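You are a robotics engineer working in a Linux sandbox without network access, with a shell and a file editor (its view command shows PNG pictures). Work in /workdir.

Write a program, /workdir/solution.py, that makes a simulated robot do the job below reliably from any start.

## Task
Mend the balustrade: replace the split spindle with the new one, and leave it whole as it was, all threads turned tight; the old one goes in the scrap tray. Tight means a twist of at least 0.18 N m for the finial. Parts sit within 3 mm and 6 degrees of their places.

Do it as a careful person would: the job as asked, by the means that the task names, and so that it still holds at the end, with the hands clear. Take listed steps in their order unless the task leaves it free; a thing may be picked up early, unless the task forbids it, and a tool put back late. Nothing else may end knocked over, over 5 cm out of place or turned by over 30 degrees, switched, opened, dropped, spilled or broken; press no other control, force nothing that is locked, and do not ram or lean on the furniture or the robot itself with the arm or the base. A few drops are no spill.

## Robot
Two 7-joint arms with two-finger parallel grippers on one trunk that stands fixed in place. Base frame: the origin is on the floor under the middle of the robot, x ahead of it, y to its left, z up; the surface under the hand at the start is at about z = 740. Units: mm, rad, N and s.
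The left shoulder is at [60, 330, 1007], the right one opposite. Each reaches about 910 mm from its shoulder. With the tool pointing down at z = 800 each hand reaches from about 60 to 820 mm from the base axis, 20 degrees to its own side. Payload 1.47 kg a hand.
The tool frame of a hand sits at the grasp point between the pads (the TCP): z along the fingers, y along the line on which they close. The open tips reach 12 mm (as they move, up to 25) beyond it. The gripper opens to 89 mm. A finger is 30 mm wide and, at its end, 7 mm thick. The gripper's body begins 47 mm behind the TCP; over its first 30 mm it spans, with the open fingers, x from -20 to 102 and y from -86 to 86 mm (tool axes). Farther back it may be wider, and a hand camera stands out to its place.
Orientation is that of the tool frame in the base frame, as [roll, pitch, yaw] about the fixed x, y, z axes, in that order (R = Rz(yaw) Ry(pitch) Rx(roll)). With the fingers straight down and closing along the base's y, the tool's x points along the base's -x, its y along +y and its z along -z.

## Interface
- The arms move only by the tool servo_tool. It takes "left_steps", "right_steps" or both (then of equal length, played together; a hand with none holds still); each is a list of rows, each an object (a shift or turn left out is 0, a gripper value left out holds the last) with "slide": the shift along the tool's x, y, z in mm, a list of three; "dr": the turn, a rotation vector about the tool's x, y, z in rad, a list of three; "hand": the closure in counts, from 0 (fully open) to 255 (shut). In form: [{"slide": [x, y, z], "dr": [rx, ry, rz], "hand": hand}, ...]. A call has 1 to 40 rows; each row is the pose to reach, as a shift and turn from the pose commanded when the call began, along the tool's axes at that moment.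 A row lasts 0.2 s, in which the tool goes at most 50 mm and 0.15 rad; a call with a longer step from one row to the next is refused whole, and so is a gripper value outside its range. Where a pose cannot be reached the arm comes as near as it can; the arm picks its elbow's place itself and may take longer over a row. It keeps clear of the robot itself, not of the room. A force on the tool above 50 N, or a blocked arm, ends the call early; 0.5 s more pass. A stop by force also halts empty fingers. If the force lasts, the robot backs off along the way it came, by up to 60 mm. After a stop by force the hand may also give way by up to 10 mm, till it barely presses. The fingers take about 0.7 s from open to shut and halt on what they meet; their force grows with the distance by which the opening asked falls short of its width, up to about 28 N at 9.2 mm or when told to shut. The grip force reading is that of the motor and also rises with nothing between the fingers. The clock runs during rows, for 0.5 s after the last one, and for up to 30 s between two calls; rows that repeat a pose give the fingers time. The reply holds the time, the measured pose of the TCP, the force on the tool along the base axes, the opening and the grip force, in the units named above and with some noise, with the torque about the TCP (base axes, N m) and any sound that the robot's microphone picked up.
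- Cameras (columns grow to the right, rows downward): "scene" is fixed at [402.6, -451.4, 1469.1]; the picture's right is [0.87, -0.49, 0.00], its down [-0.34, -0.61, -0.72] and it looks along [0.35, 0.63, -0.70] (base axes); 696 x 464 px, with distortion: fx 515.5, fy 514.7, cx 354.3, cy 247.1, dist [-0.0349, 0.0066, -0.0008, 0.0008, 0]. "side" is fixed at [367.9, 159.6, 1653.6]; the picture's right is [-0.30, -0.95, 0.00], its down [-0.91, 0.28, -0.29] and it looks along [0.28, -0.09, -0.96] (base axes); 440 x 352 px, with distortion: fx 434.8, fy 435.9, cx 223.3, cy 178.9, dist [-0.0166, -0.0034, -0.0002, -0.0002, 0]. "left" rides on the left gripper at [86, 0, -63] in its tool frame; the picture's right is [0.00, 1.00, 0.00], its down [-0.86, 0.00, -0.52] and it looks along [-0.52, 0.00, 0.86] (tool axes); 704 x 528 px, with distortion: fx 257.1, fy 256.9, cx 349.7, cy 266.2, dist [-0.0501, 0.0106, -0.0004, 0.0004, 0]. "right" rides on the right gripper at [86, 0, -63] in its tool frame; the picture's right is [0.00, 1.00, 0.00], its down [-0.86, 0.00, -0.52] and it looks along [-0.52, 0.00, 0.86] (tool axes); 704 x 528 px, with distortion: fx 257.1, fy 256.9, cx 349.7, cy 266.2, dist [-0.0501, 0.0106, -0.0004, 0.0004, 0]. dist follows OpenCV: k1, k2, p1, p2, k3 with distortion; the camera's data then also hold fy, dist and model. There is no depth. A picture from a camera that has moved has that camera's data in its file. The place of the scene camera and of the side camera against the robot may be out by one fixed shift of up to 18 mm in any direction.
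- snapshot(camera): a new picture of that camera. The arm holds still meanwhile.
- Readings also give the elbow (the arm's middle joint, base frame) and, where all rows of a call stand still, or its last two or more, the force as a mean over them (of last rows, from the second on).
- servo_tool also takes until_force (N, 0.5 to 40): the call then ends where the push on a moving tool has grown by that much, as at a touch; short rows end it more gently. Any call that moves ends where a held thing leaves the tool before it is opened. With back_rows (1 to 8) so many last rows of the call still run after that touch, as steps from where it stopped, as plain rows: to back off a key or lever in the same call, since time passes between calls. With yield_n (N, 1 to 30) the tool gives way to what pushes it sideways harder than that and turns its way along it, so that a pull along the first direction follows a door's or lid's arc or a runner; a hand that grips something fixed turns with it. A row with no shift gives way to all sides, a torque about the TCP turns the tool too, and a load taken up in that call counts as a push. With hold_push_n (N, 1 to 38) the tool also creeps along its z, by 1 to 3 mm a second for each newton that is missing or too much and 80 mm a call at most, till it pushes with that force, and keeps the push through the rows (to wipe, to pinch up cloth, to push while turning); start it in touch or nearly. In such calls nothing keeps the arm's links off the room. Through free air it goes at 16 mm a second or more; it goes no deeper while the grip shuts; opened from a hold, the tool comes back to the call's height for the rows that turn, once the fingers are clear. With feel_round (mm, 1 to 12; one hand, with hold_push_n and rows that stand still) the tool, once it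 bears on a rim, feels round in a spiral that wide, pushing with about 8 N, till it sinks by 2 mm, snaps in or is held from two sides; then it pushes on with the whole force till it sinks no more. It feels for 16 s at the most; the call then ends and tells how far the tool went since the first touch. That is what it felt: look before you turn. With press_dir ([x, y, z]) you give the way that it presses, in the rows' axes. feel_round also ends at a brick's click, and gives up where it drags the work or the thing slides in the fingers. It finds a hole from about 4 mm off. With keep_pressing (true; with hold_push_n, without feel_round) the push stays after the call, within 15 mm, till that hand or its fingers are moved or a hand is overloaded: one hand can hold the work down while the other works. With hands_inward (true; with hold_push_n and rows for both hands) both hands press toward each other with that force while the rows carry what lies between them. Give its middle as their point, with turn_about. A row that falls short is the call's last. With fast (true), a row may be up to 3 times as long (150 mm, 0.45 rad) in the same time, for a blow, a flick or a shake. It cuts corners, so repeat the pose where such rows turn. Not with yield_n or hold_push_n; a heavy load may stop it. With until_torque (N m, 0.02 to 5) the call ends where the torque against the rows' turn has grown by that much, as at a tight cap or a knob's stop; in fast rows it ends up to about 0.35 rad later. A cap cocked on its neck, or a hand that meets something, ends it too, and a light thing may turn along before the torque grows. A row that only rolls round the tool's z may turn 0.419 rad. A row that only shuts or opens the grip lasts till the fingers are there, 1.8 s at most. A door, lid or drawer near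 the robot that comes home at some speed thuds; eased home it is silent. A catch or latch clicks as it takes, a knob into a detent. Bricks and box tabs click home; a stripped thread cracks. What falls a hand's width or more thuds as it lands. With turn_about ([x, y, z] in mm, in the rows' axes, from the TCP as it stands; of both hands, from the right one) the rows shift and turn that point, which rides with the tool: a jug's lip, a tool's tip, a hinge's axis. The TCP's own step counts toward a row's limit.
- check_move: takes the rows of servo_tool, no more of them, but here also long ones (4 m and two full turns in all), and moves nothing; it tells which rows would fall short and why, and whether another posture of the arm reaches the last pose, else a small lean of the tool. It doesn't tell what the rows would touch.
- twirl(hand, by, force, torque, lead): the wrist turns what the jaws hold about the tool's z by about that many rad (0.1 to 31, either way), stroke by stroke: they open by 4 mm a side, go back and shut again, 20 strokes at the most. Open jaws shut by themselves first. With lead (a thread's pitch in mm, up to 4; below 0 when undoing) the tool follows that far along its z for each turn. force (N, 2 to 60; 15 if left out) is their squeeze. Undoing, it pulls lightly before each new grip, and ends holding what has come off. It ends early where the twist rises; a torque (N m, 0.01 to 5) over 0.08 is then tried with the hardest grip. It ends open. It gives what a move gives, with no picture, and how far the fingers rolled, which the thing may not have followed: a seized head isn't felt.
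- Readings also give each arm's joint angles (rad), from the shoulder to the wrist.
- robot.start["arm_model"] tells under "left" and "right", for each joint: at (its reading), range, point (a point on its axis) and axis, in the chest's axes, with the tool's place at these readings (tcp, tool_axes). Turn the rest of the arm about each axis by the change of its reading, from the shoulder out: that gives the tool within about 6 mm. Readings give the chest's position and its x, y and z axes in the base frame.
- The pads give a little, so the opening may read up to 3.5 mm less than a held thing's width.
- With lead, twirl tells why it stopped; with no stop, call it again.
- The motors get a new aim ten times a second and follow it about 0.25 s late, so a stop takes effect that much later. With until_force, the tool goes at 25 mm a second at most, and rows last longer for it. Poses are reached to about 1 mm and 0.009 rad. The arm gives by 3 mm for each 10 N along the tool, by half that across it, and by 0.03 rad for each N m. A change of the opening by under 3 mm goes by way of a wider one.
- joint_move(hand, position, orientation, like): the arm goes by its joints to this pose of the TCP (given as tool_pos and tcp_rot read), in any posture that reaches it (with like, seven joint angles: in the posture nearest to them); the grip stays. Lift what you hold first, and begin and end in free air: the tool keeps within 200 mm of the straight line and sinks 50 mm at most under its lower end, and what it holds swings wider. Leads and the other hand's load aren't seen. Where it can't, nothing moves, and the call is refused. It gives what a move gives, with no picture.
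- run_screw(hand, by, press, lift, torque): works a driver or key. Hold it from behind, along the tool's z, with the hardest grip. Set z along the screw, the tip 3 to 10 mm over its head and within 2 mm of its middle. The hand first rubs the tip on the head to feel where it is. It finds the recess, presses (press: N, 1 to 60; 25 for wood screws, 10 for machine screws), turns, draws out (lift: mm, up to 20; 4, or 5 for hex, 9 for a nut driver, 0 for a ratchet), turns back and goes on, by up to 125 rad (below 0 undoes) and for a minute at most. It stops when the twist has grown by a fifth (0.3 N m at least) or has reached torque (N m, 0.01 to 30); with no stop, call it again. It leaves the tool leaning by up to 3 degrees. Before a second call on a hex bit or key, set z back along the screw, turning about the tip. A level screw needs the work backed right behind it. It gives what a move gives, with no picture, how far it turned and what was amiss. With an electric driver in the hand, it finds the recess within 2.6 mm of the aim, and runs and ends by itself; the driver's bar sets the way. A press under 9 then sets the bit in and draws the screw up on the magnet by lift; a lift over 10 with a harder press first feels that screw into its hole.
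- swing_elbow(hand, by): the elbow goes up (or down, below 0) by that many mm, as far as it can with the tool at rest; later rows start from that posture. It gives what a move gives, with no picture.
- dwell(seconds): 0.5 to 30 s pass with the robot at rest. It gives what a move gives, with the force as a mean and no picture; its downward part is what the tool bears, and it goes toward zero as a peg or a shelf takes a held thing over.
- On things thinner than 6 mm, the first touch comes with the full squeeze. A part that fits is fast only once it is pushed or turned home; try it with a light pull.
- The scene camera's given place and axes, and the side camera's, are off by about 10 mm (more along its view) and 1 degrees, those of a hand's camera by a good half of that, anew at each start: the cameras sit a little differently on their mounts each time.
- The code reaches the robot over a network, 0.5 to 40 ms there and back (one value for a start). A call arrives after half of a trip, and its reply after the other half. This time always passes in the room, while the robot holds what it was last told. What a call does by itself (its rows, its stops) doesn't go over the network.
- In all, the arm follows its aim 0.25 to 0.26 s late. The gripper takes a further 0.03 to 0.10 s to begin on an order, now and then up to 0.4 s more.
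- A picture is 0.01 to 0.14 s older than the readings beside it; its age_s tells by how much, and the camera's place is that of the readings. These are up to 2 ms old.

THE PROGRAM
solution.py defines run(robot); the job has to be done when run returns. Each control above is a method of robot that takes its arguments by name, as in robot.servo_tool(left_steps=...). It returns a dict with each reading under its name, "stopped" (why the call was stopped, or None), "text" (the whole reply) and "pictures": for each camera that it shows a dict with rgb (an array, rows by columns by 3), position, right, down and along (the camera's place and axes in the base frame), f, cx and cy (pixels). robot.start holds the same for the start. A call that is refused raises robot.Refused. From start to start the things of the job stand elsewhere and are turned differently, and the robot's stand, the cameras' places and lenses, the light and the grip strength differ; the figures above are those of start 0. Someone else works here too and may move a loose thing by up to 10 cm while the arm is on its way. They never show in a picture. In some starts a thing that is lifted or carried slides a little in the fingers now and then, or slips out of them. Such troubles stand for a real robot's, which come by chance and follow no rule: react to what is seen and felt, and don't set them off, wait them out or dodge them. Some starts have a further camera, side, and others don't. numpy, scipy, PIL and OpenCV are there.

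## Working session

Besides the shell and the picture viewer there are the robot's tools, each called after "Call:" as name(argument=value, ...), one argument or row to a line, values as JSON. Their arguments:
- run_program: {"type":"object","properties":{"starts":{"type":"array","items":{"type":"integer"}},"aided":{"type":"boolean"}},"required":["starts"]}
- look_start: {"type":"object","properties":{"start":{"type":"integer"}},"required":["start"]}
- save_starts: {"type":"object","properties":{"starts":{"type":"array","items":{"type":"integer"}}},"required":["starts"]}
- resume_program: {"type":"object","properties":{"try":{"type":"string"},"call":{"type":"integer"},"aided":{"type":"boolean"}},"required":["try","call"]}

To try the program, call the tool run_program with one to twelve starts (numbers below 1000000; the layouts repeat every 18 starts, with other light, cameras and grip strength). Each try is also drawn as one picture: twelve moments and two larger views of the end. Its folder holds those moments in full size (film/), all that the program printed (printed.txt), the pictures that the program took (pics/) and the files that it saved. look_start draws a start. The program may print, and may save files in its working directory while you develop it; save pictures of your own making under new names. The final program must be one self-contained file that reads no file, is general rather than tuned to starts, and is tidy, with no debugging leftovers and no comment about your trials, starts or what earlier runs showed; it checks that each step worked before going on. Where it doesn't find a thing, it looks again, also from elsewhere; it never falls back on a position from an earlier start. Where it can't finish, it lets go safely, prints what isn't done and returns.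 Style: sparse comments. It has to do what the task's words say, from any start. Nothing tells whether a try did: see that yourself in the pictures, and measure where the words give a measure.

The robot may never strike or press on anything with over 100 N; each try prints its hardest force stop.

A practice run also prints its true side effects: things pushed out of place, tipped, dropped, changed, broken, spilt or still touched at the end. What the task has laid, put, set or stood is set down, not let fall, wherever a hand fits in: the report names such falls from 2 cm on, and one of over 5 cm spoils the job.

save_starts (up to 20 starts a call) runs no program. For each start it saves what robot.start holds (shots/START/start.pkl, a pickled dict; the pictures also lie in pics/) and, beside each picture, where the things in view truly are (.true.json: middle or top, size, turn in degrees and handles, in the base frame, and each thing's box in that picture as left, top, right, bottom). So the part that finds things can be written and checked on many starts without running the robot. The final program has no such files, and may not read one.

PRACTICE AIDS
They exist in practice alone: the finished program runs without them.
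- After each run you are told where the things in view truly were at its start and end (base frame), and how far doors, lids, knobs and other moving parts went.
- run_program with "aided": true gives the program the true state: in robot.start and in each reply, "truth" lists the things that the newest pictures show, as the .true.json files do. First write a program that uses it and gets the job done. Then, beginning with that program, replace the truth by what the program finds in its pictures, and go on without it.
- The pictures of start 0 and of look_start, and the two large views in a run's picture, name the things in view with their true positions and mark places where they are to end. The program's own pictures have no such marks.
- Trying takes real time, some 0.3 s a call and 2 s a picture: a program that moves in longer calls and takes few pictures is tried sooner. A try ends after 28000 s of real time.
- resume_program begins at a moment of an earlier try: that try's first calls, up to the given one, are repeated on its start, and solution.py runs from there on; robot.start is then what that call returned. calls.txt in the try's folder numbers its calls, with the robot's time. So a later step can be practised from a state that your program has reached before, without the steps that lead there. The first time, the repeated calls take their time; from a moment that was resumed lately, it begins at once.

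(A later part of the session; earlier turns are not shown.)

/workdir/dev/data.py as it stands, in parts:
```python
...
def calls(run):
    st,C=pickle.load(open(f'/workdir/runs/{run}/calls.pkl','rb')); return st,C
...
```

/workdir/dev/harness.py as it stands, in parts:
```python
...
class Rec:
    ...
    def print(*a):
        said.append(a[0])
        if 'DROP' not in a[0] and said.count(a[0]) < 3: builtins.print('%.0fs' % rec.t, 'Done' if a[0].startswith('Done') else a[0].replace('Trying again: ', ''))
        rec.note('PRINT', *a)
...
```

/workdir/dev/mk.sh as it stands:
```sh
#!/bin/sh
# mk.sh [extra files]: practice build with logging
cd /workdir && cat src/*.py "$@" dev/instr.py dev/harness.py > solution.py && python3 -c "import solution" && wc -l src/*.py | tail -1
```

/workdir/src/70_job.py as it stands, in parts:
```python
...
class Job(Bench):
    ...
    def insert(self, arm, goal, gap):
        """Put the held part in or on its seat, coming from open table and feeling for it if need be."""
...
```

```bash
cd /workdir; for r in 022_start100 023_start100; do awk '{printf "%s ", ($4=="servo_tool"? sprintf("%.0f",$2-p) : ($4=="snapshot"?"P":($4=="check_move"?"C":"J"))); p=$2}' runs/$r/calls.txt | tail -c 330; echo; echo; done; ls runs/022_start100/pics | grep png | tail -16 | tr '\n' ' '; python3 - <<'EOF'
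import sys; sys.path.insert(0,'dev')
from data import *
st,C=calls('023_start100'); print([t for t in st['truth'] if t['name']=='finial'][0])
EOF
```

```text
2 1 1 1 5 1 3 1 1 1 4 1 3 1 1 5 1 3 1 1 1 4 1 2 1 5 1 3 1 4 1 3 1 1 5 1 3 1 5 1 2 1 1 1 1 1 1 1 1 1 1 1 1 P 4 J 2 P 6 J C 1 5 P P 4 2 J 4 P 3 2 J C 1 8 P 3 1 1 1 1 1 1 1 1 1 2 5 P 2 P 1 1 2 2 1 2 1 1 1 5 1 2 1 1 5 1 2 1 1 5 1 3 1 1 5 1 3 1 5 1 2 1 1 5 1 2 1 1 1 5 2 2 1 1 4 1 2 1 1 4 1 1 1 1 1 P 5 P 6 P P P 3 P 4 J 2 J 3 P 2 2 J 

1 1 1 2 2 1 3 1 1 4 1 3 1 1 5 1 3 1 1 5 1 3 1 1 5 1 3 1 1 4 1 2 1 1 1 5 1 3 1 1 5 1 3 1 4 2 3 1 1 5 1 3 1 1 1 1 1 1 1 1 1 1 1 P 4 J 2 P 6 J C 1 5 P 3 1 1 2 2 3 P 1 1 1 1 1 1 1 2 2 1 2 1 1 4 1 2 1 1 1 5 1 3 1 1 6 2 3 1 5 1 2 1 1 5 1 2 1 5 1 3 1 1 1 1 5 1 2 1 1 5 1 2 1 1 5 1 1 2 1 1 1 1 1 1 1 1 2 P 4 P 2 P P P 3 P 4 2 J 3 P 2 2 J 

314_left.png 381_left.png 386_left.png 392_right.png 393_right.png 398_left.png 406_right.png 419_right.png 421_right.png 480_right.png 482_right.png 484_right.png 485_right.png 486_right.png 489_right.png 495_left.png {'name': 'finial', 'centre': [660.0, 305.0, 875.0], 'size': [27.0, 27.0, 41.0], 'yaw': -90.0, 'tilt': 0, 'foot_top_z': [855.0, 896.0]}
```

```bash
cd /workdir; python3 - <<'EOF'
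import cv2,numpy as np
ims=[cv2.resize(cv2.imread(f'runs/022_start100/pics/{n}.png'),None,fx=.55,fy=.55) for n in ('392_right','398_left','406_right')]
cv2.imwrite('v/a.png',np.hstack(ims))
EOF
```

```text
(no output)
```

View /workdir/v/a.png

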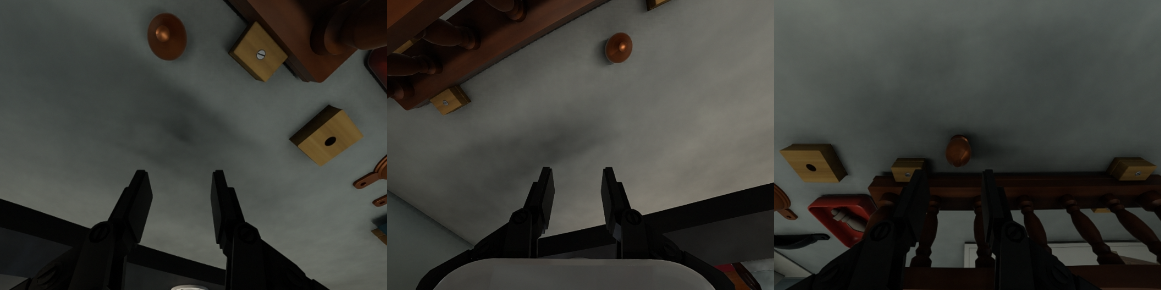

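```bash
cd /workdir; cat src/*.py > /tmp/s.py; python3 dev/unused.py; awk 'length>120{print FNR": "length}' /tmp/s.py; sh dev/mk.sh dev/m3.py
```

```text
unused ['__call__', '__matmul__', 'run', '__init__']
undefined {'trouble', 'reason'}
 1649 total
```

Call:
run_program(
  starts=[83,77,102,130,131,133,134,135,137,138],
  aided=true,
)

```text
start 83: the program ran to its end; ended at 983 s after 590 calls; force stops 0; side effects: none; picture: runs/025_start83/film.png
truly, at the start (base frame, mm): spindle middle [610.0, 200.0, 805.0], turned -90.0 degrees; spindle middle [610.0, 145.0, 805.0], turned -90.0 degrees; spindle middle [610.0, 90.0, 805.0], turned -90.0 degrees; spindle middle [570.0, -172.0, 793.0], turned -90.0 degrees; spindle middle [610.0, -20.0, 805.0], turned -90.0 degrees; top rail middle [610.0, 90.0, 848.0], turned -90.0 degrees; finial middle [610.0, 255.0, 875.0], turned -90.0 degrees; finial middle [610.0, -75.0, 875.0], turned -90.0 degrees; split spindle middle [610.0, 35.0, 805.0], turned -90.0 degrees; scrap tray top [479.0, 50.0, 744.0], turned -135.0 degrees; scrap tray middle [479.0, 50.0, 751.0], turned -135.0 degrees
truly, at the end (base frame, mm): spindle middle [610.0, 200.0, 805.0], turned -90.0 degrees; spindle middle [610.0, 145.0, 805.0], turned -90.0 degrees; spindle middle [610.0, 90.0, 805.0], turned -90.0 degrees; spindle middle [647.0, 59.0, 749.0], turned 9.0 degrees; spindle middle [610.0, -20.0, 805.0], turned -90.0 degrees; top rail middle [320.0, 89.0, 746.0], turned -90.0 degrees; finial middle [470.0, 229.0, 760.0], turned -79.0 degrees; finial middle [451.0, -110.0, 760.0], turned -67.0 degrees; split spindle middle [483.0, 48.0, 753.0], turned 17.0 degrees; scrap tray top [479.0, 50.0, 744.0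], turned -135.0 degrees; scrap tray middle [479.0, 50.0, 751.0], turned -135.0 degrees; copper cup pull middle [630.0, -290.0, 752.0], turned 0.0 degrees; copper cup pull middle [630.0, -365.0, 752.0], turned 0.0 degrees
778s there is no way to take hold of the new spindle.
786s there is no way to take hold of the new spindle.
983s Stopped: the new spindle could not be handled. Not done: five sound spindles in place; rail on; both finials on and tightened.

start 77: the program ran to its end; ended at 797 s after 490 calls; force stops 0; side effects: none; picture: runs/025_start77/film.png
truly, at the start (base frame, mm): spindle middle [610.0, 200.0, 805.0], turned -90.0 degrees; spindle middle [610.0, 145.0, 805.0], turned -90.0 degrees; spindle middle [610.0, 90.0, 805.0], turned -90.0 degrees; spindle middle [570.0, -172.0, 793.0], turned -90.0 degrees; spindle middle [610.0, -20.0, 805.0], turned -90.0 degrees; top rail middle [610.0, 90.0, 848.0], turned -90.0 degrees; finial middle [610.0, 255.0, 875.0], turned -90.0 degrees; finial middle [610.0, -75.0, 875.0], turned -90.0 degrees; split spindle middle [610.0, 35.0, 805.0], turned -90.0 degrees; scrap tray top [676.0, -176.0, 744.0], turned -89.0 degrees
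truly, at the end (base frame, mm): spindle middle [610.0, 200.0, 805.0], turned -90.0 degrees; spindle middle [610.0, 145.0, 805.0], turned -90.0 degrees; spindle middle [610.0, 90.0, 805.0], turned -90.0 degrees; spindle middle [610.0, 35.0, 805.0], turned -90.0 degrees; spindle middle [610.0, -20.0, 805.0], turned -90.0 degrees; top rail middle [609.0, 89.0, 848.0], turned -90.0 degrees; finial middle [610.0, 255.0, 875.0], turned -98.0 degrees; finial middle [610.0, -75.0, 875.0], turned -89.0 degrees; split spindle middle [673.0, -174.0, 753.0], turned 63.0 degrees; scrap tray top [676.0, -176.0, 744.0], turned -89.0 degrees; copper cup pull middle [630.0, -290.0, 752.0], turned 0.0 degrees; copper cup pull middle [630.0, -365.0, 752.0], turned 0.0 degrees; scrap tray middle [676.0, -176.0, 751.0], turned -89.0 degrees
797s Done

start 102: the program ran to its end; ended at 1194 s after 752 calls; force stops 0; side effects: none; picture: runs/025_start102/film.png
truly, at the start (base frame, mm): spindle middle [610.0, 200.0, 805.0], turned -90.0 degrees; spindle middle [610.0, 145.0, 805.0], turned -90.0 degrees; spindle middle [610.0, 90.0, 805.0], turned -90.0 degrees; spindle middle [570.0, -172.0, 793.0], turned -90.0 degrees; spindle middle [610.0, -20.0, 805.0], turned -90.0 degrees; top rail middle [610.0, 90.0, 848.0], turned -90.0 degrees; finial middle [610.0, 255.0, 875.0], turned -90.0 degrees; finial middle [610.0, -75.0, 875.0], turned -90.0 degrees; split spindle middle [610.0, 35.0, 805.0], turned -90.0 degrees; scrap tray top [763.0, -85.0, 744.0], turned -91.0 degrees; copper cup pull middle [630.0, -290.0, 752.0], turned 0.0 degrees; copper cup pull middle [630.0, -365.0, 752.0], turned 0.0 degrees; scrap tray middle [763.0, -85.0, 751.0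], turned -91.0 degrees
truly, at the end (base frame, mm): spindle middle [610.0, 200.0, 805.0], turned -90.0 degrees; spindle middle [610.0, 145.0, 805.0], turned -90.0 degrees; spindle middle [610.0, 90.0, 805.0], turned -90.0 degrees; spindle middle [611.0, 35.0, 805.0], turned -99.0 degrees; spindle middle [610.0, -20.0, 805.0], turned -90.0 degrees; top rail middle [458.0, 253.0, 754.0], turned -90.0 degrees; finial middle [380.0, 20.0, 760.0], turned -82.0 degrees; finial middle [491.0, -119.0, 754.0], turned -6.0 degrees; split spindle middle [762.0, -85.0, 753.0], turned 118.0 degrees; scrap tray top [763.0, -85.0, 744.0], turned -91.0 degrees; copper cup pull middle [630.0, -290.0, 752.0], turned 0.0 degrees; copper cup pull middle [630.0, -365.0, 752.0], turned 0.0 degrees
822s the right hand did not get to its place.
859s the right hand did not get to its place.
1194s Stopped: the rail could not be handled. Not done: rail on; both finials on and tightened.

start 130: the program ran to its end; ended at 1379 s after 883 calls; force stops 43, the hardest at 77 N; side effects: none; picture: runs/025_start130/film.png
truly, at the start (base frame, mm): spindle middle [610.0, 250.0, 805.0], turned -90.0 degrees; spindle middle [610.0, 195.0, 805.0], turned -90.0 degrees; spindle middle [610.0, 140.0, 805.0], turned -90.0 degrees; spindle middle [570.0, -122.0, 793.0], turned -90.0 degrees; spindle middle [610.0, 30.0, 805.0], turned -90.0 degrees; top rail middle [610.0, 140.0, 848.0], turned -90.0 degrees; finial middle [610.0, 305.0, 875.0], turned -90.0 degrees; finial middle [610.0, -25.0, 875.0], turned -90.0 degrees; split spindle middle [610.0, 85.0, 805.0], turned -90.0 degrees; scrap tray top [733.0, -138.0, 744.0], turned -91.0 degrees
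truly, at the end (base frame, mm): spindle middle [610.0, 250.0, 805.0], turned -90.0 degrees; spindle middle [610.0, 195.0, 805.0], turned -90.0 degrees; spindle middle [610.0, 140.0, 805.0], turned -90.0 degrees; spindle middle [610.0, 85.0, 805.0], turned -90.0 degrees; spindle middle [610.0, 30.0, 805.0], turned 105.0 degrees; top rail middle [381.0, 415.0, 754.0], turned -80.0 degrees; finial middle [379.0, -101.0, 760.0], turned -86.0 degrees; finial middle [410.0, 0.0, 760.0], turned -67.0 degrees; split spindle middle [732.0, -138.0, 753.0], turned 118.0 degrees; scrap tray top [733.0, -138.0, 744.0], turned -91.0 degrees; copper cup pull middle [630.0, -240.0, 752.0], turned 0.0 degrees; copper cup pull middle [630.0, -315.0, 752.0], turned 0.0 degrees
821s the left arm was held up on its way.
824s the left arm was held up on its way.
1379s Stopped: the rail could not be handled. Not done: rail on; both finials on and tightened.

start 131: the program ran to its end; ended at 1600 s after 1020 calls; force stops 0; side effects: none; picture: runs/025_start131/film.png
truly, at the start (base frame, mm): spindle middle [610.0, 200.0, 805.0], turned -90.0 degrees; spindle middle [610.0, 145.0, 805.0], turned -90.0 degrees; spindle middle [610.0, 90.0, 805.0], turned -90.0 degrees; spindle middle [570.0, -172.0, 793.0], turned -90.0 degrees; spindle middle [610.0, -20.0, 805.0], turned -90.0 degrees; top rail middle [610.0, 90.0, 848.0], turned -90.0 degrees; finial middle [610.0, 255.0, 875.0], turned -90.0 degrees; finial middle [610.0, -75.0, 875.0], turned -90.0 degrees; split spindle middle [610.0, 35.0, 805.0], turned -90.0 degrees; scrap tray top [676.0, -176.0, 744.0], turned -89.0 degrees; copper cup pull middle [630.0, -290.0, 752.0], turned 0.0 degrees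; scrap tray middle [676.0, -176.0, 751.0], turned -89.0 degrees; copper cup pull middle [630.0, -365.0, 752.0], turned 0.0 degrees
truly, at the end (base frame, mm): spindle middle [610.0, 200.0, 805.0], turned -90.0 degrees; spindle middle [610.0, 145.0, 805.0], turned -90.0 degrees; spindle middle [610.0, 90.0, 805.0], turned -90.0 degrees; spindle middle [610.0, -20.0, 805.0], turned -110.0 degrees; spindle middle [609.0, 36.0, 805.0], turned 33.0 degrees; top rail middle [610.0, 90.0, 848.0], turned -90.0 degrees; finial middle [610.0, 255.0, 875.0], turned -16.0 degrees; finial middle [610.0, -75.0, 875.0], turned -47.0 degrees; split spindle middle [674.0, -175.0, 753.0], turned 64.0 degrees; scrap tray top [676.0, -176.0, 744.0], turned -89.0 degrees; copper cup pull middle [630.0, -290.0, 752.0], turned 0.0 degrees; copper cup pull middle [630.0, -365.0, 752.0], turned 0.0 degrees; scrap tray middle [676.0, -176.0, 751.0], turned -89.0 degrees
407s the new spindle left the fingers.
583s the new spindle has turned in the fingers.
838s the new spindle left the fingers.
1600s Done

start 133: the program ran to its end; ended at 940 s after 582 calls; force stops 0; side effects: none; picture: runs/025_start133/film.png
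truly, at the start (base frame, mm): spindle middle [610.0, 200.0, 805.0], turned -90.0 degrees; spindle middle [610.0, 145.0, 805.0], turned -90.0 degrees; spindle middle [610.0, 90.0, 805.0], turned -90.0 degrees; spindle middle [570.0, -172.0, 793.0], turned -90.0 degrees; spindle middle [610.0, -20.0, 805.0], turned -90.0 degrees; top rail middle [610.0, 90.0, 848.0], turned -90.0 degrees; finial middle [610.0, 255.0, 875.0], turned -90.0 degrees; finial middle [610.0, -75.0, 875.0], turned -90.0 degrees; split spindle middle [610.0, 35.0, 805.0], turned -90.0 degrees; scrap tray top [721.0, -73.0, 744.0], turned -9.0 degrees; copper cup pull middle [630.0, -290.0, 752.0], turned 0.0 degrees; scrap tray middle [721.0, -73.0, 751.0], turned -9.0 degrees; copper cup pull middle [630.0, -365.0, 752.0], turned 0.0 degrees
truly, at the end (base frame, mm): spindle middle [610.0, 200.0, 805.0], turned -90.0 degrees; spindle middle [610.0, 145.0, 805.0], turned -90.0 degrees; spindle middle [610.0, 90.0, 805.0], turned -90.0 degrees; spindle middle [610.0, 35.0, 805.0], turned -90.0 degrees; spindle middle [610.0, -20.0, 805.0], turned -90.0 degrees; top rail middle [610.0, 89.0, 848.0], turned -90.0 degrees; finial middle [610.0, 255.0, 875.0], turned -97.0 degrees; finial middle [610.0, -75.0, 875.0], turned 167.0 degrees; split spindle middle [721.0, -75.0, 753.0], turned 171.0 degrees; scrap tray top [721.0, -73.0, 744.0], turned -9.0 degrees; copper cup pull middle [630.0, -290.0, 752.0], turned 0.0 degrees; copper cup pull middle [630.0, -365.0, 752.0], turned 0.0 degrees
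940s Done

start 134: the program ran to its end; ended at 886 s after 567 calls; force stops 0; side effects: none; picture: runs/025_start134/film.png
truly, at the start (base frame, mm): spindle middle [610.0, 200.0, 805.0], turned -90.0 degrees; spindle middle [610.0, 145.0, 805.0], turned -90.0 degrees; spindle middle [610.0, 90.0, 805.0], turned -90.0 degrees; spindle middle [570.0, -172.0, 793.0], turned -90.0 degrees; spindle middle [610.0, -20.0, 805.0], turned -90.0 degrees; top rail middle [610.0, 90.0, 848.0], turned -90.0 degrees; finial middle [610.0, 255.0, 875.0], turned -90.0 degrees; finial middle [610.0, -75.0, 875.0], turned -90.0 degrees; split spindle middle [610.0, 35.0, 805.0], turned -90.0 degrees; scrap tray top [721.0, -22.0, 744.0], turned -2.0 degrees
truly, at the end (base frame, mm): spindle middle [610.0, 200.0, 805.0], turned -90.0 degrees; spindle middle [610.0, 145.0, 805.0], turned -90.0 degrees; spindle middle [610.0, 90.0, 805.0], turned -90.0 degrees; spindle middle [610.0, 35.0, 805.0], turned -79.0 degrees; spindle middle [610.0, -20.0, 805.0], turned -90.0 degrees; top rail middle [609.0, 89.0, 848.0], turned -90.0 degrees; finial middle [610.0, 255.0, 875.0], turned -78.0 degrees; finial middle [610.0, -75.0, 875.0], turned -88.0 degrees; split spindle middle [718.0, -25.0, 753.0], turned 178.0 degrees; scrap tray top [721.0, -22.0, 744.0], turned -2.0 degrees; copper cup pull middle [630.0, -290.0, 752.0], turned 0.0 degrees; copper cup pull middle [630.0, -365.0, 752.0], turned 0.0 degrees
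165s the finial left the fingers.
466s the rail left the fingers.
886s Done

start 135: the program ran to its end; ended at 1043 s after 687 calls; force stops 0; side effects: none; picture: runs/025_start135/film.png
truly, at the start (base frame, mm): spindle middle [610.0, 200.0, 805.0], turned -90.0 degrees; spindle middle [610.0, 145.0, 805.0], turned -90.0 degrees; spindle middle [610.0, 90.0, 805.0], turned -90.0 degrees; spindle middle [570.0, -172.0, 793.0], turned -90.0 degrees; spindle middle [610.0, -20.0, 805.0], turned -90.0 degrees; top rail middle [610.0, 90.0, 848.0], turned -90.0 degrees; finial middle [610.0, 255.0, 875.0], turned -90.0 degrees; finial middle [610.0, -75.0, 875.0], turned -90.0 degrees; split spindle middle [610.0, 35.0, 805.0], turned -90.0 degrees; scrap tray top [420.0, -14.0, 744.0], turned 29.0 degrees; scrap tray middle [420.0, -14.0, 751.0], turned 29.0 degrees
truly, at the end (base frame, mm): spindle middle [610.0, 200.0, 805.0], turned -90.0 degrees; spindle middle [610.0, 145.0, 805.0], turned -90.0 degrees; spindle middle [610.0, 90.0, 805.0], turned -90.0 degrees; spindle middle [610.0, 35.0, 805.0], turned -91.0 degrees; spindle middle [610.0, -20.0, 805.0], turned -90.0 degrees; top rail middle [611.0, 90.0, 848.0], turned -90.0 degrees; finial middle [610.0, 255.0, 875.0], turned -27.0 degrees; finial middle [610.0, -75.0, 875.0], turned -170.0 degrees; split spindle middle [421.0, -13.0, 753.0], turned -152.0 degrees; scrap tray top [419.0, -14.0, 744.0], turned 28.0 degrees; copper cup pull middle [630.0, -290.0, 752.0], turned 0.0 degrees; scrap tray middle [419.0, -14.0, 751.0], turned 28.0 degrees; copper cup pull middle [630.0, -365.0, 752.0], turned 0.0 degrees
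1043s Done

start 137: the program ran to its end; ended at 836 s after 541 calls; force stops 0; side effects: none; picture: runs/025_start137/film.png
truly, at the start (base frame, mm): spindle middle [610.0, 200.0, 805.0], turned -90.0 degrees; spindle middle [610.0, 145.0, 805.0], turned -90.0 degrees; spindle middle [610.0, 90.0, 805.0], turned -90.0 degrees; spindle middle [570.0, -172.0, 793.0], turned -90.0 degrees; spindle middle [610.0, -20.0, 805.0], turned -90.0 degrees; top rail middle [610.0, 90.0, 848.0], turned -90.0 degrees; finial middle [610.0, 255.0, 875.0], turned -90.0 degrees; finial middle [610.0, -75.0, 875.0], turned -90.0 degrees; split spindle middle [610.0, 35.0, 805.0], turned -90.0 degrees; scrap tray top [479.0, 50.0, 744.0], turned -135.0 degrees; scrap tray middle [479.0, 50.0, 751.0], turned -135.0 degrees; copper cup pull middle [630.0, -290.0, 752.0], turned 0.0 degrees; leaflet middle [767.0, -28.0, 873.0], turned -86.0 degrees; copper cup pull middle [630.0, -365.0, 752.0], turned 0.0 degrees
truly, at the end (base frame, mm): spindle middle [374.0, -163.0, 749.0], turned 133.0 degrees; spindle middle [653.0, 114.0, 752.0], turned 179.0 degrees; spindle middle [610.0, 145.0, 805.0], turned -32.0 degrees; spindle middle [641.0, 57.0, 749.0], turned -179.0 degrees; spindle middle [610.0, -20.0, 805.0], turned 17.0 degrees; top rail middle [320.0, 89.0, 746.0], turned -90.0 degrees; finial middle [471.0, 229.0, 760.0], turned -72.0 degrees; finial middle [405.0, -46.0, 760.0], turned -69.0 degrees; split spindle middle [476.0, 54.0, 753.0], turned -165.0 degrees; scrap tray top [474.0, 54.0, 744.0], turned -136.0 degrees; scrap tray middle [474.0, 54.0, 751.0], turned -136.0 degrees; copper cup pull middle [630.0, -290.0, 752.0],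 turned 0.0 degrees; copper cup pull middle [630.0, -365.0, 752.0], turned 0.0 degrees
492s the fingers met something above the spindle.
507s the fingers met something above the spindle.
753s there is no way to take hold of the spindle.
756s there is no way to take hold of the spindle.
836s Stopped: the spindle could not be handled. Not done: five sound spindles in place; rail on; both finials on and tightened.

start 138: the program ran to its end; ended at 738 s after 495 calls; force stops 0; side effects: none; picture: runs/025_start138/film.png
truly, at the start (base frame, mm): spindle middle [610.0, 200.0, 805.0], turned -90.0 degrees; spindle middle [610.0, 145.0, 805.0], turned -90.0 degrees; spindle middle [610.0, 90.0, 805.0], turned -90.0 degrees; spindle middle [570.0, -172.0, 793.0], turned -90.0 degrees; spindle middle [610.0, -20.0, 805.0], turned -90.0 degrees; top rail middle [610.0, 90.0, 848.0], turned -90.0 degrees; finial middle [610.0, 255.0, 875.0], turned -90.0 degrees; finial middle [610.0, -75.0, 875.0], turned -90.0 degrees; split spindle middle [610.0, 35.0, 805.0], turned -90.0 degrees; scrap tray top [763.0, -85.0, 744.0], turned -91.0 degrees; copper cup pull middle [630.0, -290.0, 752.0], turned 0.0 degrees; copper cup pull middle [630.0, -365.0, 752.0], turned 0.0 degrees
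truly, at the end (base frame, mm): spindle middle [610.0, 200.0, 805.0], turned -90.0 degrees; spindle middle [610.0, 145.0, 805.0], turned -90.0 degrees; spindle middle [610.0, 90.0, 805.0], turned -90.0 degrees; spindle middle [610.0, 35.0, 805.0], turned -90.0 degrees; spindle middle [610.0, -20.0, 805.0], turned -90.0 degrees; top rail middle [610.0, 89.0, 848.0], turned -90.0 degrees; finial middle [303.0, -206.0, 754.0], turned 125.0 degrees; finial middle [455.0, -49.0, 760.0], turned -63.0 degrees; split spindle middle [761.0, -87.0, 753.0], turned 119.0 degrees; scrap tray top [763.0, -85.0, 744.0], turned -91.0 degrees; copper cup pull middle [630.0, -290.0, 752.0], turned 0.0 degrees; copper cup pull middle [630.0, -365.0, 752.0], turned 0.0 degrees
638s the finial left the fingers.
738s Stopped: it found no way there; nothing moved. Not done: both finials on and tightened.
```

```bash
cd /workdir && ls && ls dev && wc -l src/*.py
```

```text
dev
pics
runs
shots
solution.py
src
start0
v
60_v1.txt
70_v1.txt
base.py
data.py
dims.py
drops.sh
e1.py
e2.py
e3.py
e4.py
e5.py
e6.py
e7.py
ed.py
ev.sh
h1.py
h2.py
h3.py
harness.py
holdset.pkl
holdset.py
instr.py
keep
leaflet.txt
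lg.sh
lib.py
m1.py
m2.py
m3.py
m4.py
mk.sh
mont.py
pic.py
s1.py
s2.py
t1.py
t2.py
t3.py
t4.py
t5.py
t6.py
t7.py
tq.py
unused.py
   95 src/00_head.py
   78 src/10_shapes.py
  248 src/20_vision.py
  166 src/30_finding.py
  187 src/40_arm.py
  134 src/50_planning.py
  290 src/60_bench.py
  451 src/70_job.py
 1649 total
```

```bash
cd /workdir && cat src/00_head.py src/10_shapes.py src/40_arm.py
```

```text
"""Mend the balustrade: finials and rail off, split spindle out, new one in, rail and finials back."""
import contextlib
import copy
import itertools
import math
from collections import namedtuple

import cv2
import numpy as np
from scipy.ndimage import gaussian_filter1d, label, uniform_filter1d
from scipy.spatial.transform import Rotation

X, Y, Z = np.eye(3)
DOWN = np.diag([-1.0, 1.0, -1.0])


class Trouble(Exception):
    """A step failed, but may be tried again after a new look."""


class Lost(Trouble):
    """The fingers are empty where they should hold a part."""


class Stuck(Exception):
    """The job cannot go on."""


# ---------------------------------------------------------------- geometry

def norm(v):
    return float(np.linalg.norm(v))


def unit(v):
    return np.asarray(v, float) / max(norm(v), 1e-9)


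def turn(vector):
    return cv2.Rodrigues(np.asarray(vector, float))[0]


def rotvec(matrix):
    return Rotation.from_matrix(matrix).as_rotvec()


def wrap(angle, period=2 * math.pi):
    return (angle + period / 2) % period - period / 2


def heading(v):
    return math.atan2(v[1], v[0])


def swing(a, b):
    """The shortest turn that takes direction a to b."""
    axis = np.cross(a, b)
    return turn(unit(axis) * math.atan2(norm(axis), a @ b))


def tool_axes(yaw, lean=0.0):
    """Fingers down with the camera facing `yaw`; a positive lean lowers the camera."""
    return turn(Z * yaw) @ turn(-Y * lean) @ DOWN


def at_height(p, z):
    return np.array([p[0], p[1], z], float)


class Pose:
    def __init__(self, p=(0, 0, 0), R=None):
        self.p = np.array(p, float)
        self.R = np.eye(3) if R is None else np.array(R, float)

    def __call__(self, points):
        return np.asarray(points, float) @ self.R.T + self.p

    def __matmul__(self, other):
        return Pose(self(other.p), self.R @ other.R)

    @property
    def inv(self):
        return Pose(-self.R.T @ self.p, self.R.T)

    def shifted(self, d):
        return Pose(self.p + d, self.R)

    def nudged(self, d):
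        """Shifted by d[:3] and turned by d[3:] about its own origin, along the parent's axes."""
        return Pose(self.p + d[:3], turn(d[3:]) @ self.R)

    def toward(self, other, share):
        return self.nudged(share * np.r_[other.p - self.p, rotvec(other.R @ self.R.T)])


# ---------------------------------------------------------------- shapes of the parts (mm)

def ring(radius, z, n=24):
    a = np.arange(n) * 2 * math.pi / n
    return np.c_[radius * np.cos(a), radius * np.sin(a), np.full(n, float(z))]


def lathe(profile):
    return [np.vstack([ring(r0, z0), ring(r1, z1)]) for (z0, r0), (z1, r1) in zip(profile, profile[1:])]


def slab(length, width, low, high, corner=0.0, cuts=1):
    """A box along x with rounded upright edges, cut into short convex pieces."""
    pieces = []
    ends = np.linspace(-length / 2 + corner, length / 2 - corner, cuts + 1)
    for pair in zip(ends, ends[1:]):
        pieces.append(np.vstack([ring(corner, z, 12 if corner else 1) + (x, side * (width / 2 - corner), 0)
                                 for x in pair for side in (-1, 1) for z in (low, high)]))
    return pieces


def moved(pieces, shift):
    return [piece + shift for piece in pieces]


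class Shape:
    """Convex pieces whose outline is sought in the pictures.

    `spine` holds points well inside, `rests` the ways it can rest on a table,
    and `holes` the rims of its holes as (x, z, radius).
    """

    def __init__(self, pieces, colour="wood", spine=(), rests=(), holes=()):
        self.pieces, self.colour, self.rests, self.holes = pieces, colour, rests, holes
        self.spine = np.array(spine, float)
        self.corners = np.vstack(pieces)
        self.width = float(np.ptp(self.corners[:, 1]))
        self.length = float(np.ptp(self.corners, axis=0).max())


def lying(height, rise=0.0):
    return Pose(Z * height, turn(Y * (math.pi / 2 - rise)))


TABLE_ABOUT = 740.0
POST_X = (-165, 165)
HOLE_X = (-110, -55, 0, 55, 110)
SPINDLE_Z, RAIL_Z, FINIAL_Z, SPARE_Z = 65.0, 108.5, 135.0, 53.0
THREAD_PITCH, THREAD_LENGTH = 1.0, 6.0
TRAY_FLOOR, HOLE_DEPTH = 4.0, 9.0

SPINDLE_HALF = [(0, 8.8), (9, 8.1), (17, 5.4), (21, 7.3), (25, 5.6), (28, 8.8), (37, 8.8), (37, 4.7),
                (42.3, 4.7), (46, 2.3)]
SPINDLE_PIECES = lathe([(-z, r) for z, r in SPINDLE_HALF[:0:-1]] + SPINDLE_HALF)
SPINDLE = Shape(SPINDLE_PIECES, "wood", np.outer([-34, -22, -10, 0, 10, 22, 34], Z), [lying(9), Pose(SPARE_Z * Z)])
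SPLIT = Shape(SPINDLE_PIECES, "ashen", SPINDLE.spine, [lying(9)])
FINIAL = Shape(lathe([(-20, 10.7), (-15.8, 10.7), (-13.3, 7.4), (-9, 11.8), (-4, 13.3), (2, 13.5), (8, 12.4),
                      (12, 9.8), (15.6, 5), (20, 3.9), (21, 0.5)]),
               spine=[-16 * Z, -7 * Z, 7 * Z, 15 * Z, 7 * X, -7 * X, 7 * Y, -7 * Y],
               rests=[Pose(20 * Z), lying(13.7, 0.15)])
RAIL = Shape(slab(370, 28, -6.5, 6.5, 9.7, 12), spine=np.outer(np.linspace(-178, 178, 14), X),
             rests=[Pose(6.5 * Z), Pose(14 * Z, turn(X * math.pi / 2))],
             holes=[(x, z, 5.7 if x in HOLE_X else 4.0) for x in POST_X + HOLE_X for z in (-6.5, 6.5)])
TRAY = Shape([np.vstack(slab(130, 90, 19, 22, 12) + slab(122, 82, 0, 1, 8))], "red",
             [(x, y, 8) for x in (-50, -17, 17, 50) for y in (-30, 0, 30)], [Pose()])
TRAY_WALLS = Shape(slab(130, 90, 0, TRAY_FLOOR) + [piece for side in (-1, 1) for piece in
                   moved(slab(130, 3, 0, 22), side * 43.5 * Y) + moved(slab(3, 90, 0, 22), side * 63.5 * X)])
POST = lathe([(28, 12.8), (40, 12.8), (44, 7.8), (56, 11.7), (80, 7.8), (86, 11.8), (90, 8.7), (93, 11.8),
              (102, 11.8)])
FRAME = Shape(slab(379, 43.5, 8, 28, 2, 6) + [piece for x in POST_X for piece in
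                                              moved(POST + lathe([(102, 3), (126, 3)]), x * X)])
BALUSTRADE = Shape(FRAME.pieces + moved(RAIL.pieces, RAIL_Z * Z)
                   + [piece for x in POST_X for piece in moved(FINIAL.pieces, (x, 0, FINIAL_Z))]
                   + [piece for x in HOLE_X for piece in moved(SPINDLE_PIECES, (x, 0, SPINDLE_Z))],
                   spine=[(x, 0, z) for x in np.linspace(-175, 175, 15) for z in (18, RAIL_Z)]
                   + [(x, 0, z) for x in POST_X for z in (45, 60, 75, 90, FINIAL_Z - 5, FINIAL_Z + 8)], rests=[Pose()])


# ---------------------------------------------------------------- the arms

UPPER_ARM, FOREARM = 298.0, 351.0
TRAVEL_TWIST = 1.3


def spaced(poses, step, angle):
    """The path through the poses, without its start, cut into steps of at most `step` mm and `angle` rad."""
    path = []
    for a, b in zip(poses, poses[1:]):
        n = math.ceil(max(norm(b.p - a.p) / step, norm(rotvec(b.R @ a.R.T)) / angle) - 1e-6)
        path += [a.toward(b, (k + 1) / n) for k in range(n)]
    return path or poses[-1:]


def rows_from(start, poses):
    rows, last = [], np.zeros(3)
    for pose in poses:
        local = start.inv @ pose
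        vector = rotvec(local.R)
        last = min((vector + k * 2 * math.pi * unit(vector) for k in (0, -1, 1)), key=lambda v: norm(v - last))
        rows.append({"slide": local.p.tolist(), "dr": last.tolist()})
    return rows


def hand_points(opening):
    points = []
    for low, high in hand_boxes(opening):
        step = 6 if high[2] > -60 else 14
        axes = [np.linspace(a, b, math.ceil((b - a) / step) + 1) for a, b in zip(low, high)]
        block = np.stack(np.meshgrid(*axes), -1).reshape(-1, 3)
        points.append(block[(np.isclose(block, low) | np.isclose(block, high)).any(1)])
    return np.vstack(points)


def upright(pose):
    """The tool hung straight down from about the same wrist."""
    return Pose(pose.p - 220 * pose.R[:, 2] * (1, 1, 0), tool_axes(heading(pose.R[:, 1]) - math.pi / 2))


class Arm:
    """One arm. Its `twist` is the last joint's turn: 0 and 2 pi lie just past the stops."""

    def __init__(self, robot, side):
        self.robot, self.side = robot, side
        self.sign = 1 if side == "left" else -1
        chest = Pose(robot.start["chest position"], np.transpose(robot.start["chest axes"]))
        self.shoulder = chest(robot.start["arm_model"][side]["point"][0])
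        self.rest = self.posed(at_height(self.shoulder + (340, -70 * self.sign, 0), TABLE_ABOUT + 300), math.pi)
        self.camera = self.view = self.held = self.hold = None
        self.read(robot.start)

    def read(self, reply):
        side = self.side
        self.pose = Pose(reply[side + "_tool_pos"], Rotation.from_euler("xyz", reply[side + "_tcp_rot"]).as_matrix())
        self.opening = max(reply[side + "_gripper_width"], 0.0)
        self.torque = reply[side + "_ft_torque"][2]
        self.joints = reply[side + "_joint angles"]
        self.stopped = reply["stopped"]
        if self.held and (self.opening < 4 or "left the tool" in (self.stopped or "")):
            part, self.held = self.held, None
            raise Lost(f"the {part.name} left the fingers")

    def servo(self, rows, **options):
        self.read(self.robot.servo_tool(**{self.side + "_steps": rows}, **options))

    def look(self):
        picture = self.robot.snapshot(camera=self.side)["pictures"][self.side]
        if self.camera is None:
            axes = Rotation.from_matrix(np.c_[picture["right"], picture["down"], picture["along"]]).as_matrix()
            self.camera = Camera(self.pose.inv @ Pose(picture["position"], axes))
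        self.view = View(picture, self.camera, self.pose, self.opening)
        return self.view

    def bulk(self):
        """Points on the hand and its load, in the tool frame."""
        return np.vstack([hand_points(self.opening)] + ([self.hold(self.held.shape.corners)] if self.held else []))

    def twist(self, pose):
        pose = upright(pose)
        return self.sign * (heading(-pose.R[:, 0]) - heading(pose.p - self.shoulder)) % (2 * math.pi)

    def posed(self, p, twist):
        return Pose(p, tool_axes(heading(p - self.shoulder) + self.sign * twist))

    def span(self, pose):
        """The way from the shoulder to the forearm's end."""
        wrist = pose.R.T @ (pose.p - self.shoulder) - 247 * Z
        return pose.R @ (wrist - 76 * unit(wrist * (1, 1, 0)))

    def stretch(self, pose):
        return norm(self.span(pose)) / (UPPER_ARM + FOREARM)

    def elbow(self, pose):
        """How far ahead of the shoulder and how far out to its side the elbow is, if it is kept on top."""
        span = self.span(pose)
        cosine = (UPPER_ARM ** 2 + span @ span - FOREARM ** 2) / (2 * UPPER_ARM * norm(span))
        forward = UPPER_ARM * math.cos(math.asin(unit(span)[2]) + math.acos(np.clip(cosine, -1, 1)))
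        return forward * unit(span[:2]) * (1, self.sign)

    def at_ease(self, pose):
        return abs(self.twist(pose) - math.pi) < 2.8 and self.stretch(pose) < 0.98 and self.elbow(pose)[1] < 65

    def nearest(self, p, twist):
        """The same as `posed`, but kept between the shoulders and within easy reach."""
        p = np.clip(p, (350, -abs(self.shoulder[1]), 0), (900, abs(self.shoulder[1]), 2000))
        for share in np.arange(0, 0.8, 0.02):
            pose = self.posed(p + share * (self.shoulder - p) * (1, 1, 0), twist)
            if self.stretch(pose) < 0.95:
                break
        return pose

    def way(self, start, goal):
        """Closely spaced poses to the goal. The hand travels at a middling twist, or the elbow swings out."""
        a, b = upright(start), upright(goal)
        first, last = self.twist(a), self.twist(b)
        if norm((goal.p - start.p)[:2]) < 120 and norm(rotvec(goal.R @ start.R.T)) < 0.4 and abs(last - first) < 2:
            return spaced([start, goal], 20, 0.14)
        leave, arrive = np.clip([first, last], math.pi - TRAVEL_TWIST, math.pi + TRAVEL_TWIST)
        corners = [np.r_[a.p, first], np.r_[a.p, leave], np.r_[b.p, arrive], np.r_[b.p, last]]
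        stages = [stage for u, v in zip(corners, corners[1:]) for stage in
                  np.linspace(u, v, math.ceil(max(norm((v - u)[:3]) / 19, abs(v - u)[3] / 0.135)) + 1)]
        return spaced([start] + [self.posed(stage[:3], stage[3]) for stage in stages] + [goal], 20, 0.14)

    def reaches(self, *legs):
        if any(self.stretch(pose) > 0.995 for leg in legs for pose in leg):
            return False
        path = [pose for leg in legs for pose in leg[::-(len(leg) * len(legs) // 40 + 1)][::-1]]
        try:
            reply = self.robot.check_move(**{self.side + "_steps": rows_from(self.pose, path)})
        except self.robot.Refused:
            return False
        return "fall short" not in reply["text"]

    def follow(self, poses, step=30, **options):
        """Go through the poses; False if something stopped the arm."""
        path = [self.pose] + spaced([self.pose] + list(poses), step, 0.145)
        for k in range(0, len(path) - 1, 36):
            self.servo(rows_from(path[k], path[k + 1:k + 37]), **options)
            if self.stopped:
                return False
        return True

    def rise(self, by, step=20, **options):
        return self.follow([self.pose.shifted(by * Z)], step, **options)

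    def settle(self, goal, within=0.6):
        """Creep up on a pose; the joints stick a little, so each try goes only part of the way."""
        for _ in range(8):
            miss, askew = norm((goal.p - self.pose.p) * (1, 1, 0.5)), rotvec(goal.R @ self.pose.R.T)
            if miss < within and norm(askew * (0.5, 0.5, 1)) < 0.008 * within:
                return
            if not self.follow([self.pose.toward(goal, 1.0 if miss > 2.5 or norm(askew) > 0.02 else 0.55)], 15):
                break
        if norm(goal.p - self.pose.p) > 3:
            raise Trouble(f"the {self.side} hand did not get to its place")

    def roll(self, angle, advance=0.0, step=0.41, **options):
        n = max(math.ceil(abs(angle) / step), 1)
        self.servo([{"slide": [0, 0, advance * k / n], "dr": [0, 0, angle * k / n]} for k in range(1, n + 1)],
                   **options)

    def roll_to(self, twist):
        self.roll((self.twist(self.pose) - twist) * self.sign)

    def open(self, width):
        self.held = None
        self.servo([{"hand": round(float(np.interp(width, (0, 18.8, 36.7, 54, 88.7), (250, 200, 150, 100, 0))))}])

    def shut(self):
        self.servo([{"hand": 255}])

    def repose(self, pose, like):
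        self.read(self.robot.joint_move(hand=self.side, position=pose.p.tolist(), like=like,
                                        orientation=Rotation.from_matrix(pose.R).as_euler("xyz").tolist()))

    def square_up(self):
        """Undo the upper arm's roll, which swings the elbow outward as the hand comes near or turns there."""
        swivel, lift, roll, bend, _, tilt, twist = self.joints
        if roll < -0.12:
            self.repose(self.pose, [swivel + roll - 0.1, lift, 0.1, bend, 0, tilt, twist])

    def unwind(self):
        """Go through free air to the resting place, in the posture with the elbow on top."""
        self.repose(self.rest, [0.2, -0.3, 0, 2.1, 0, 1.3, 0])
```

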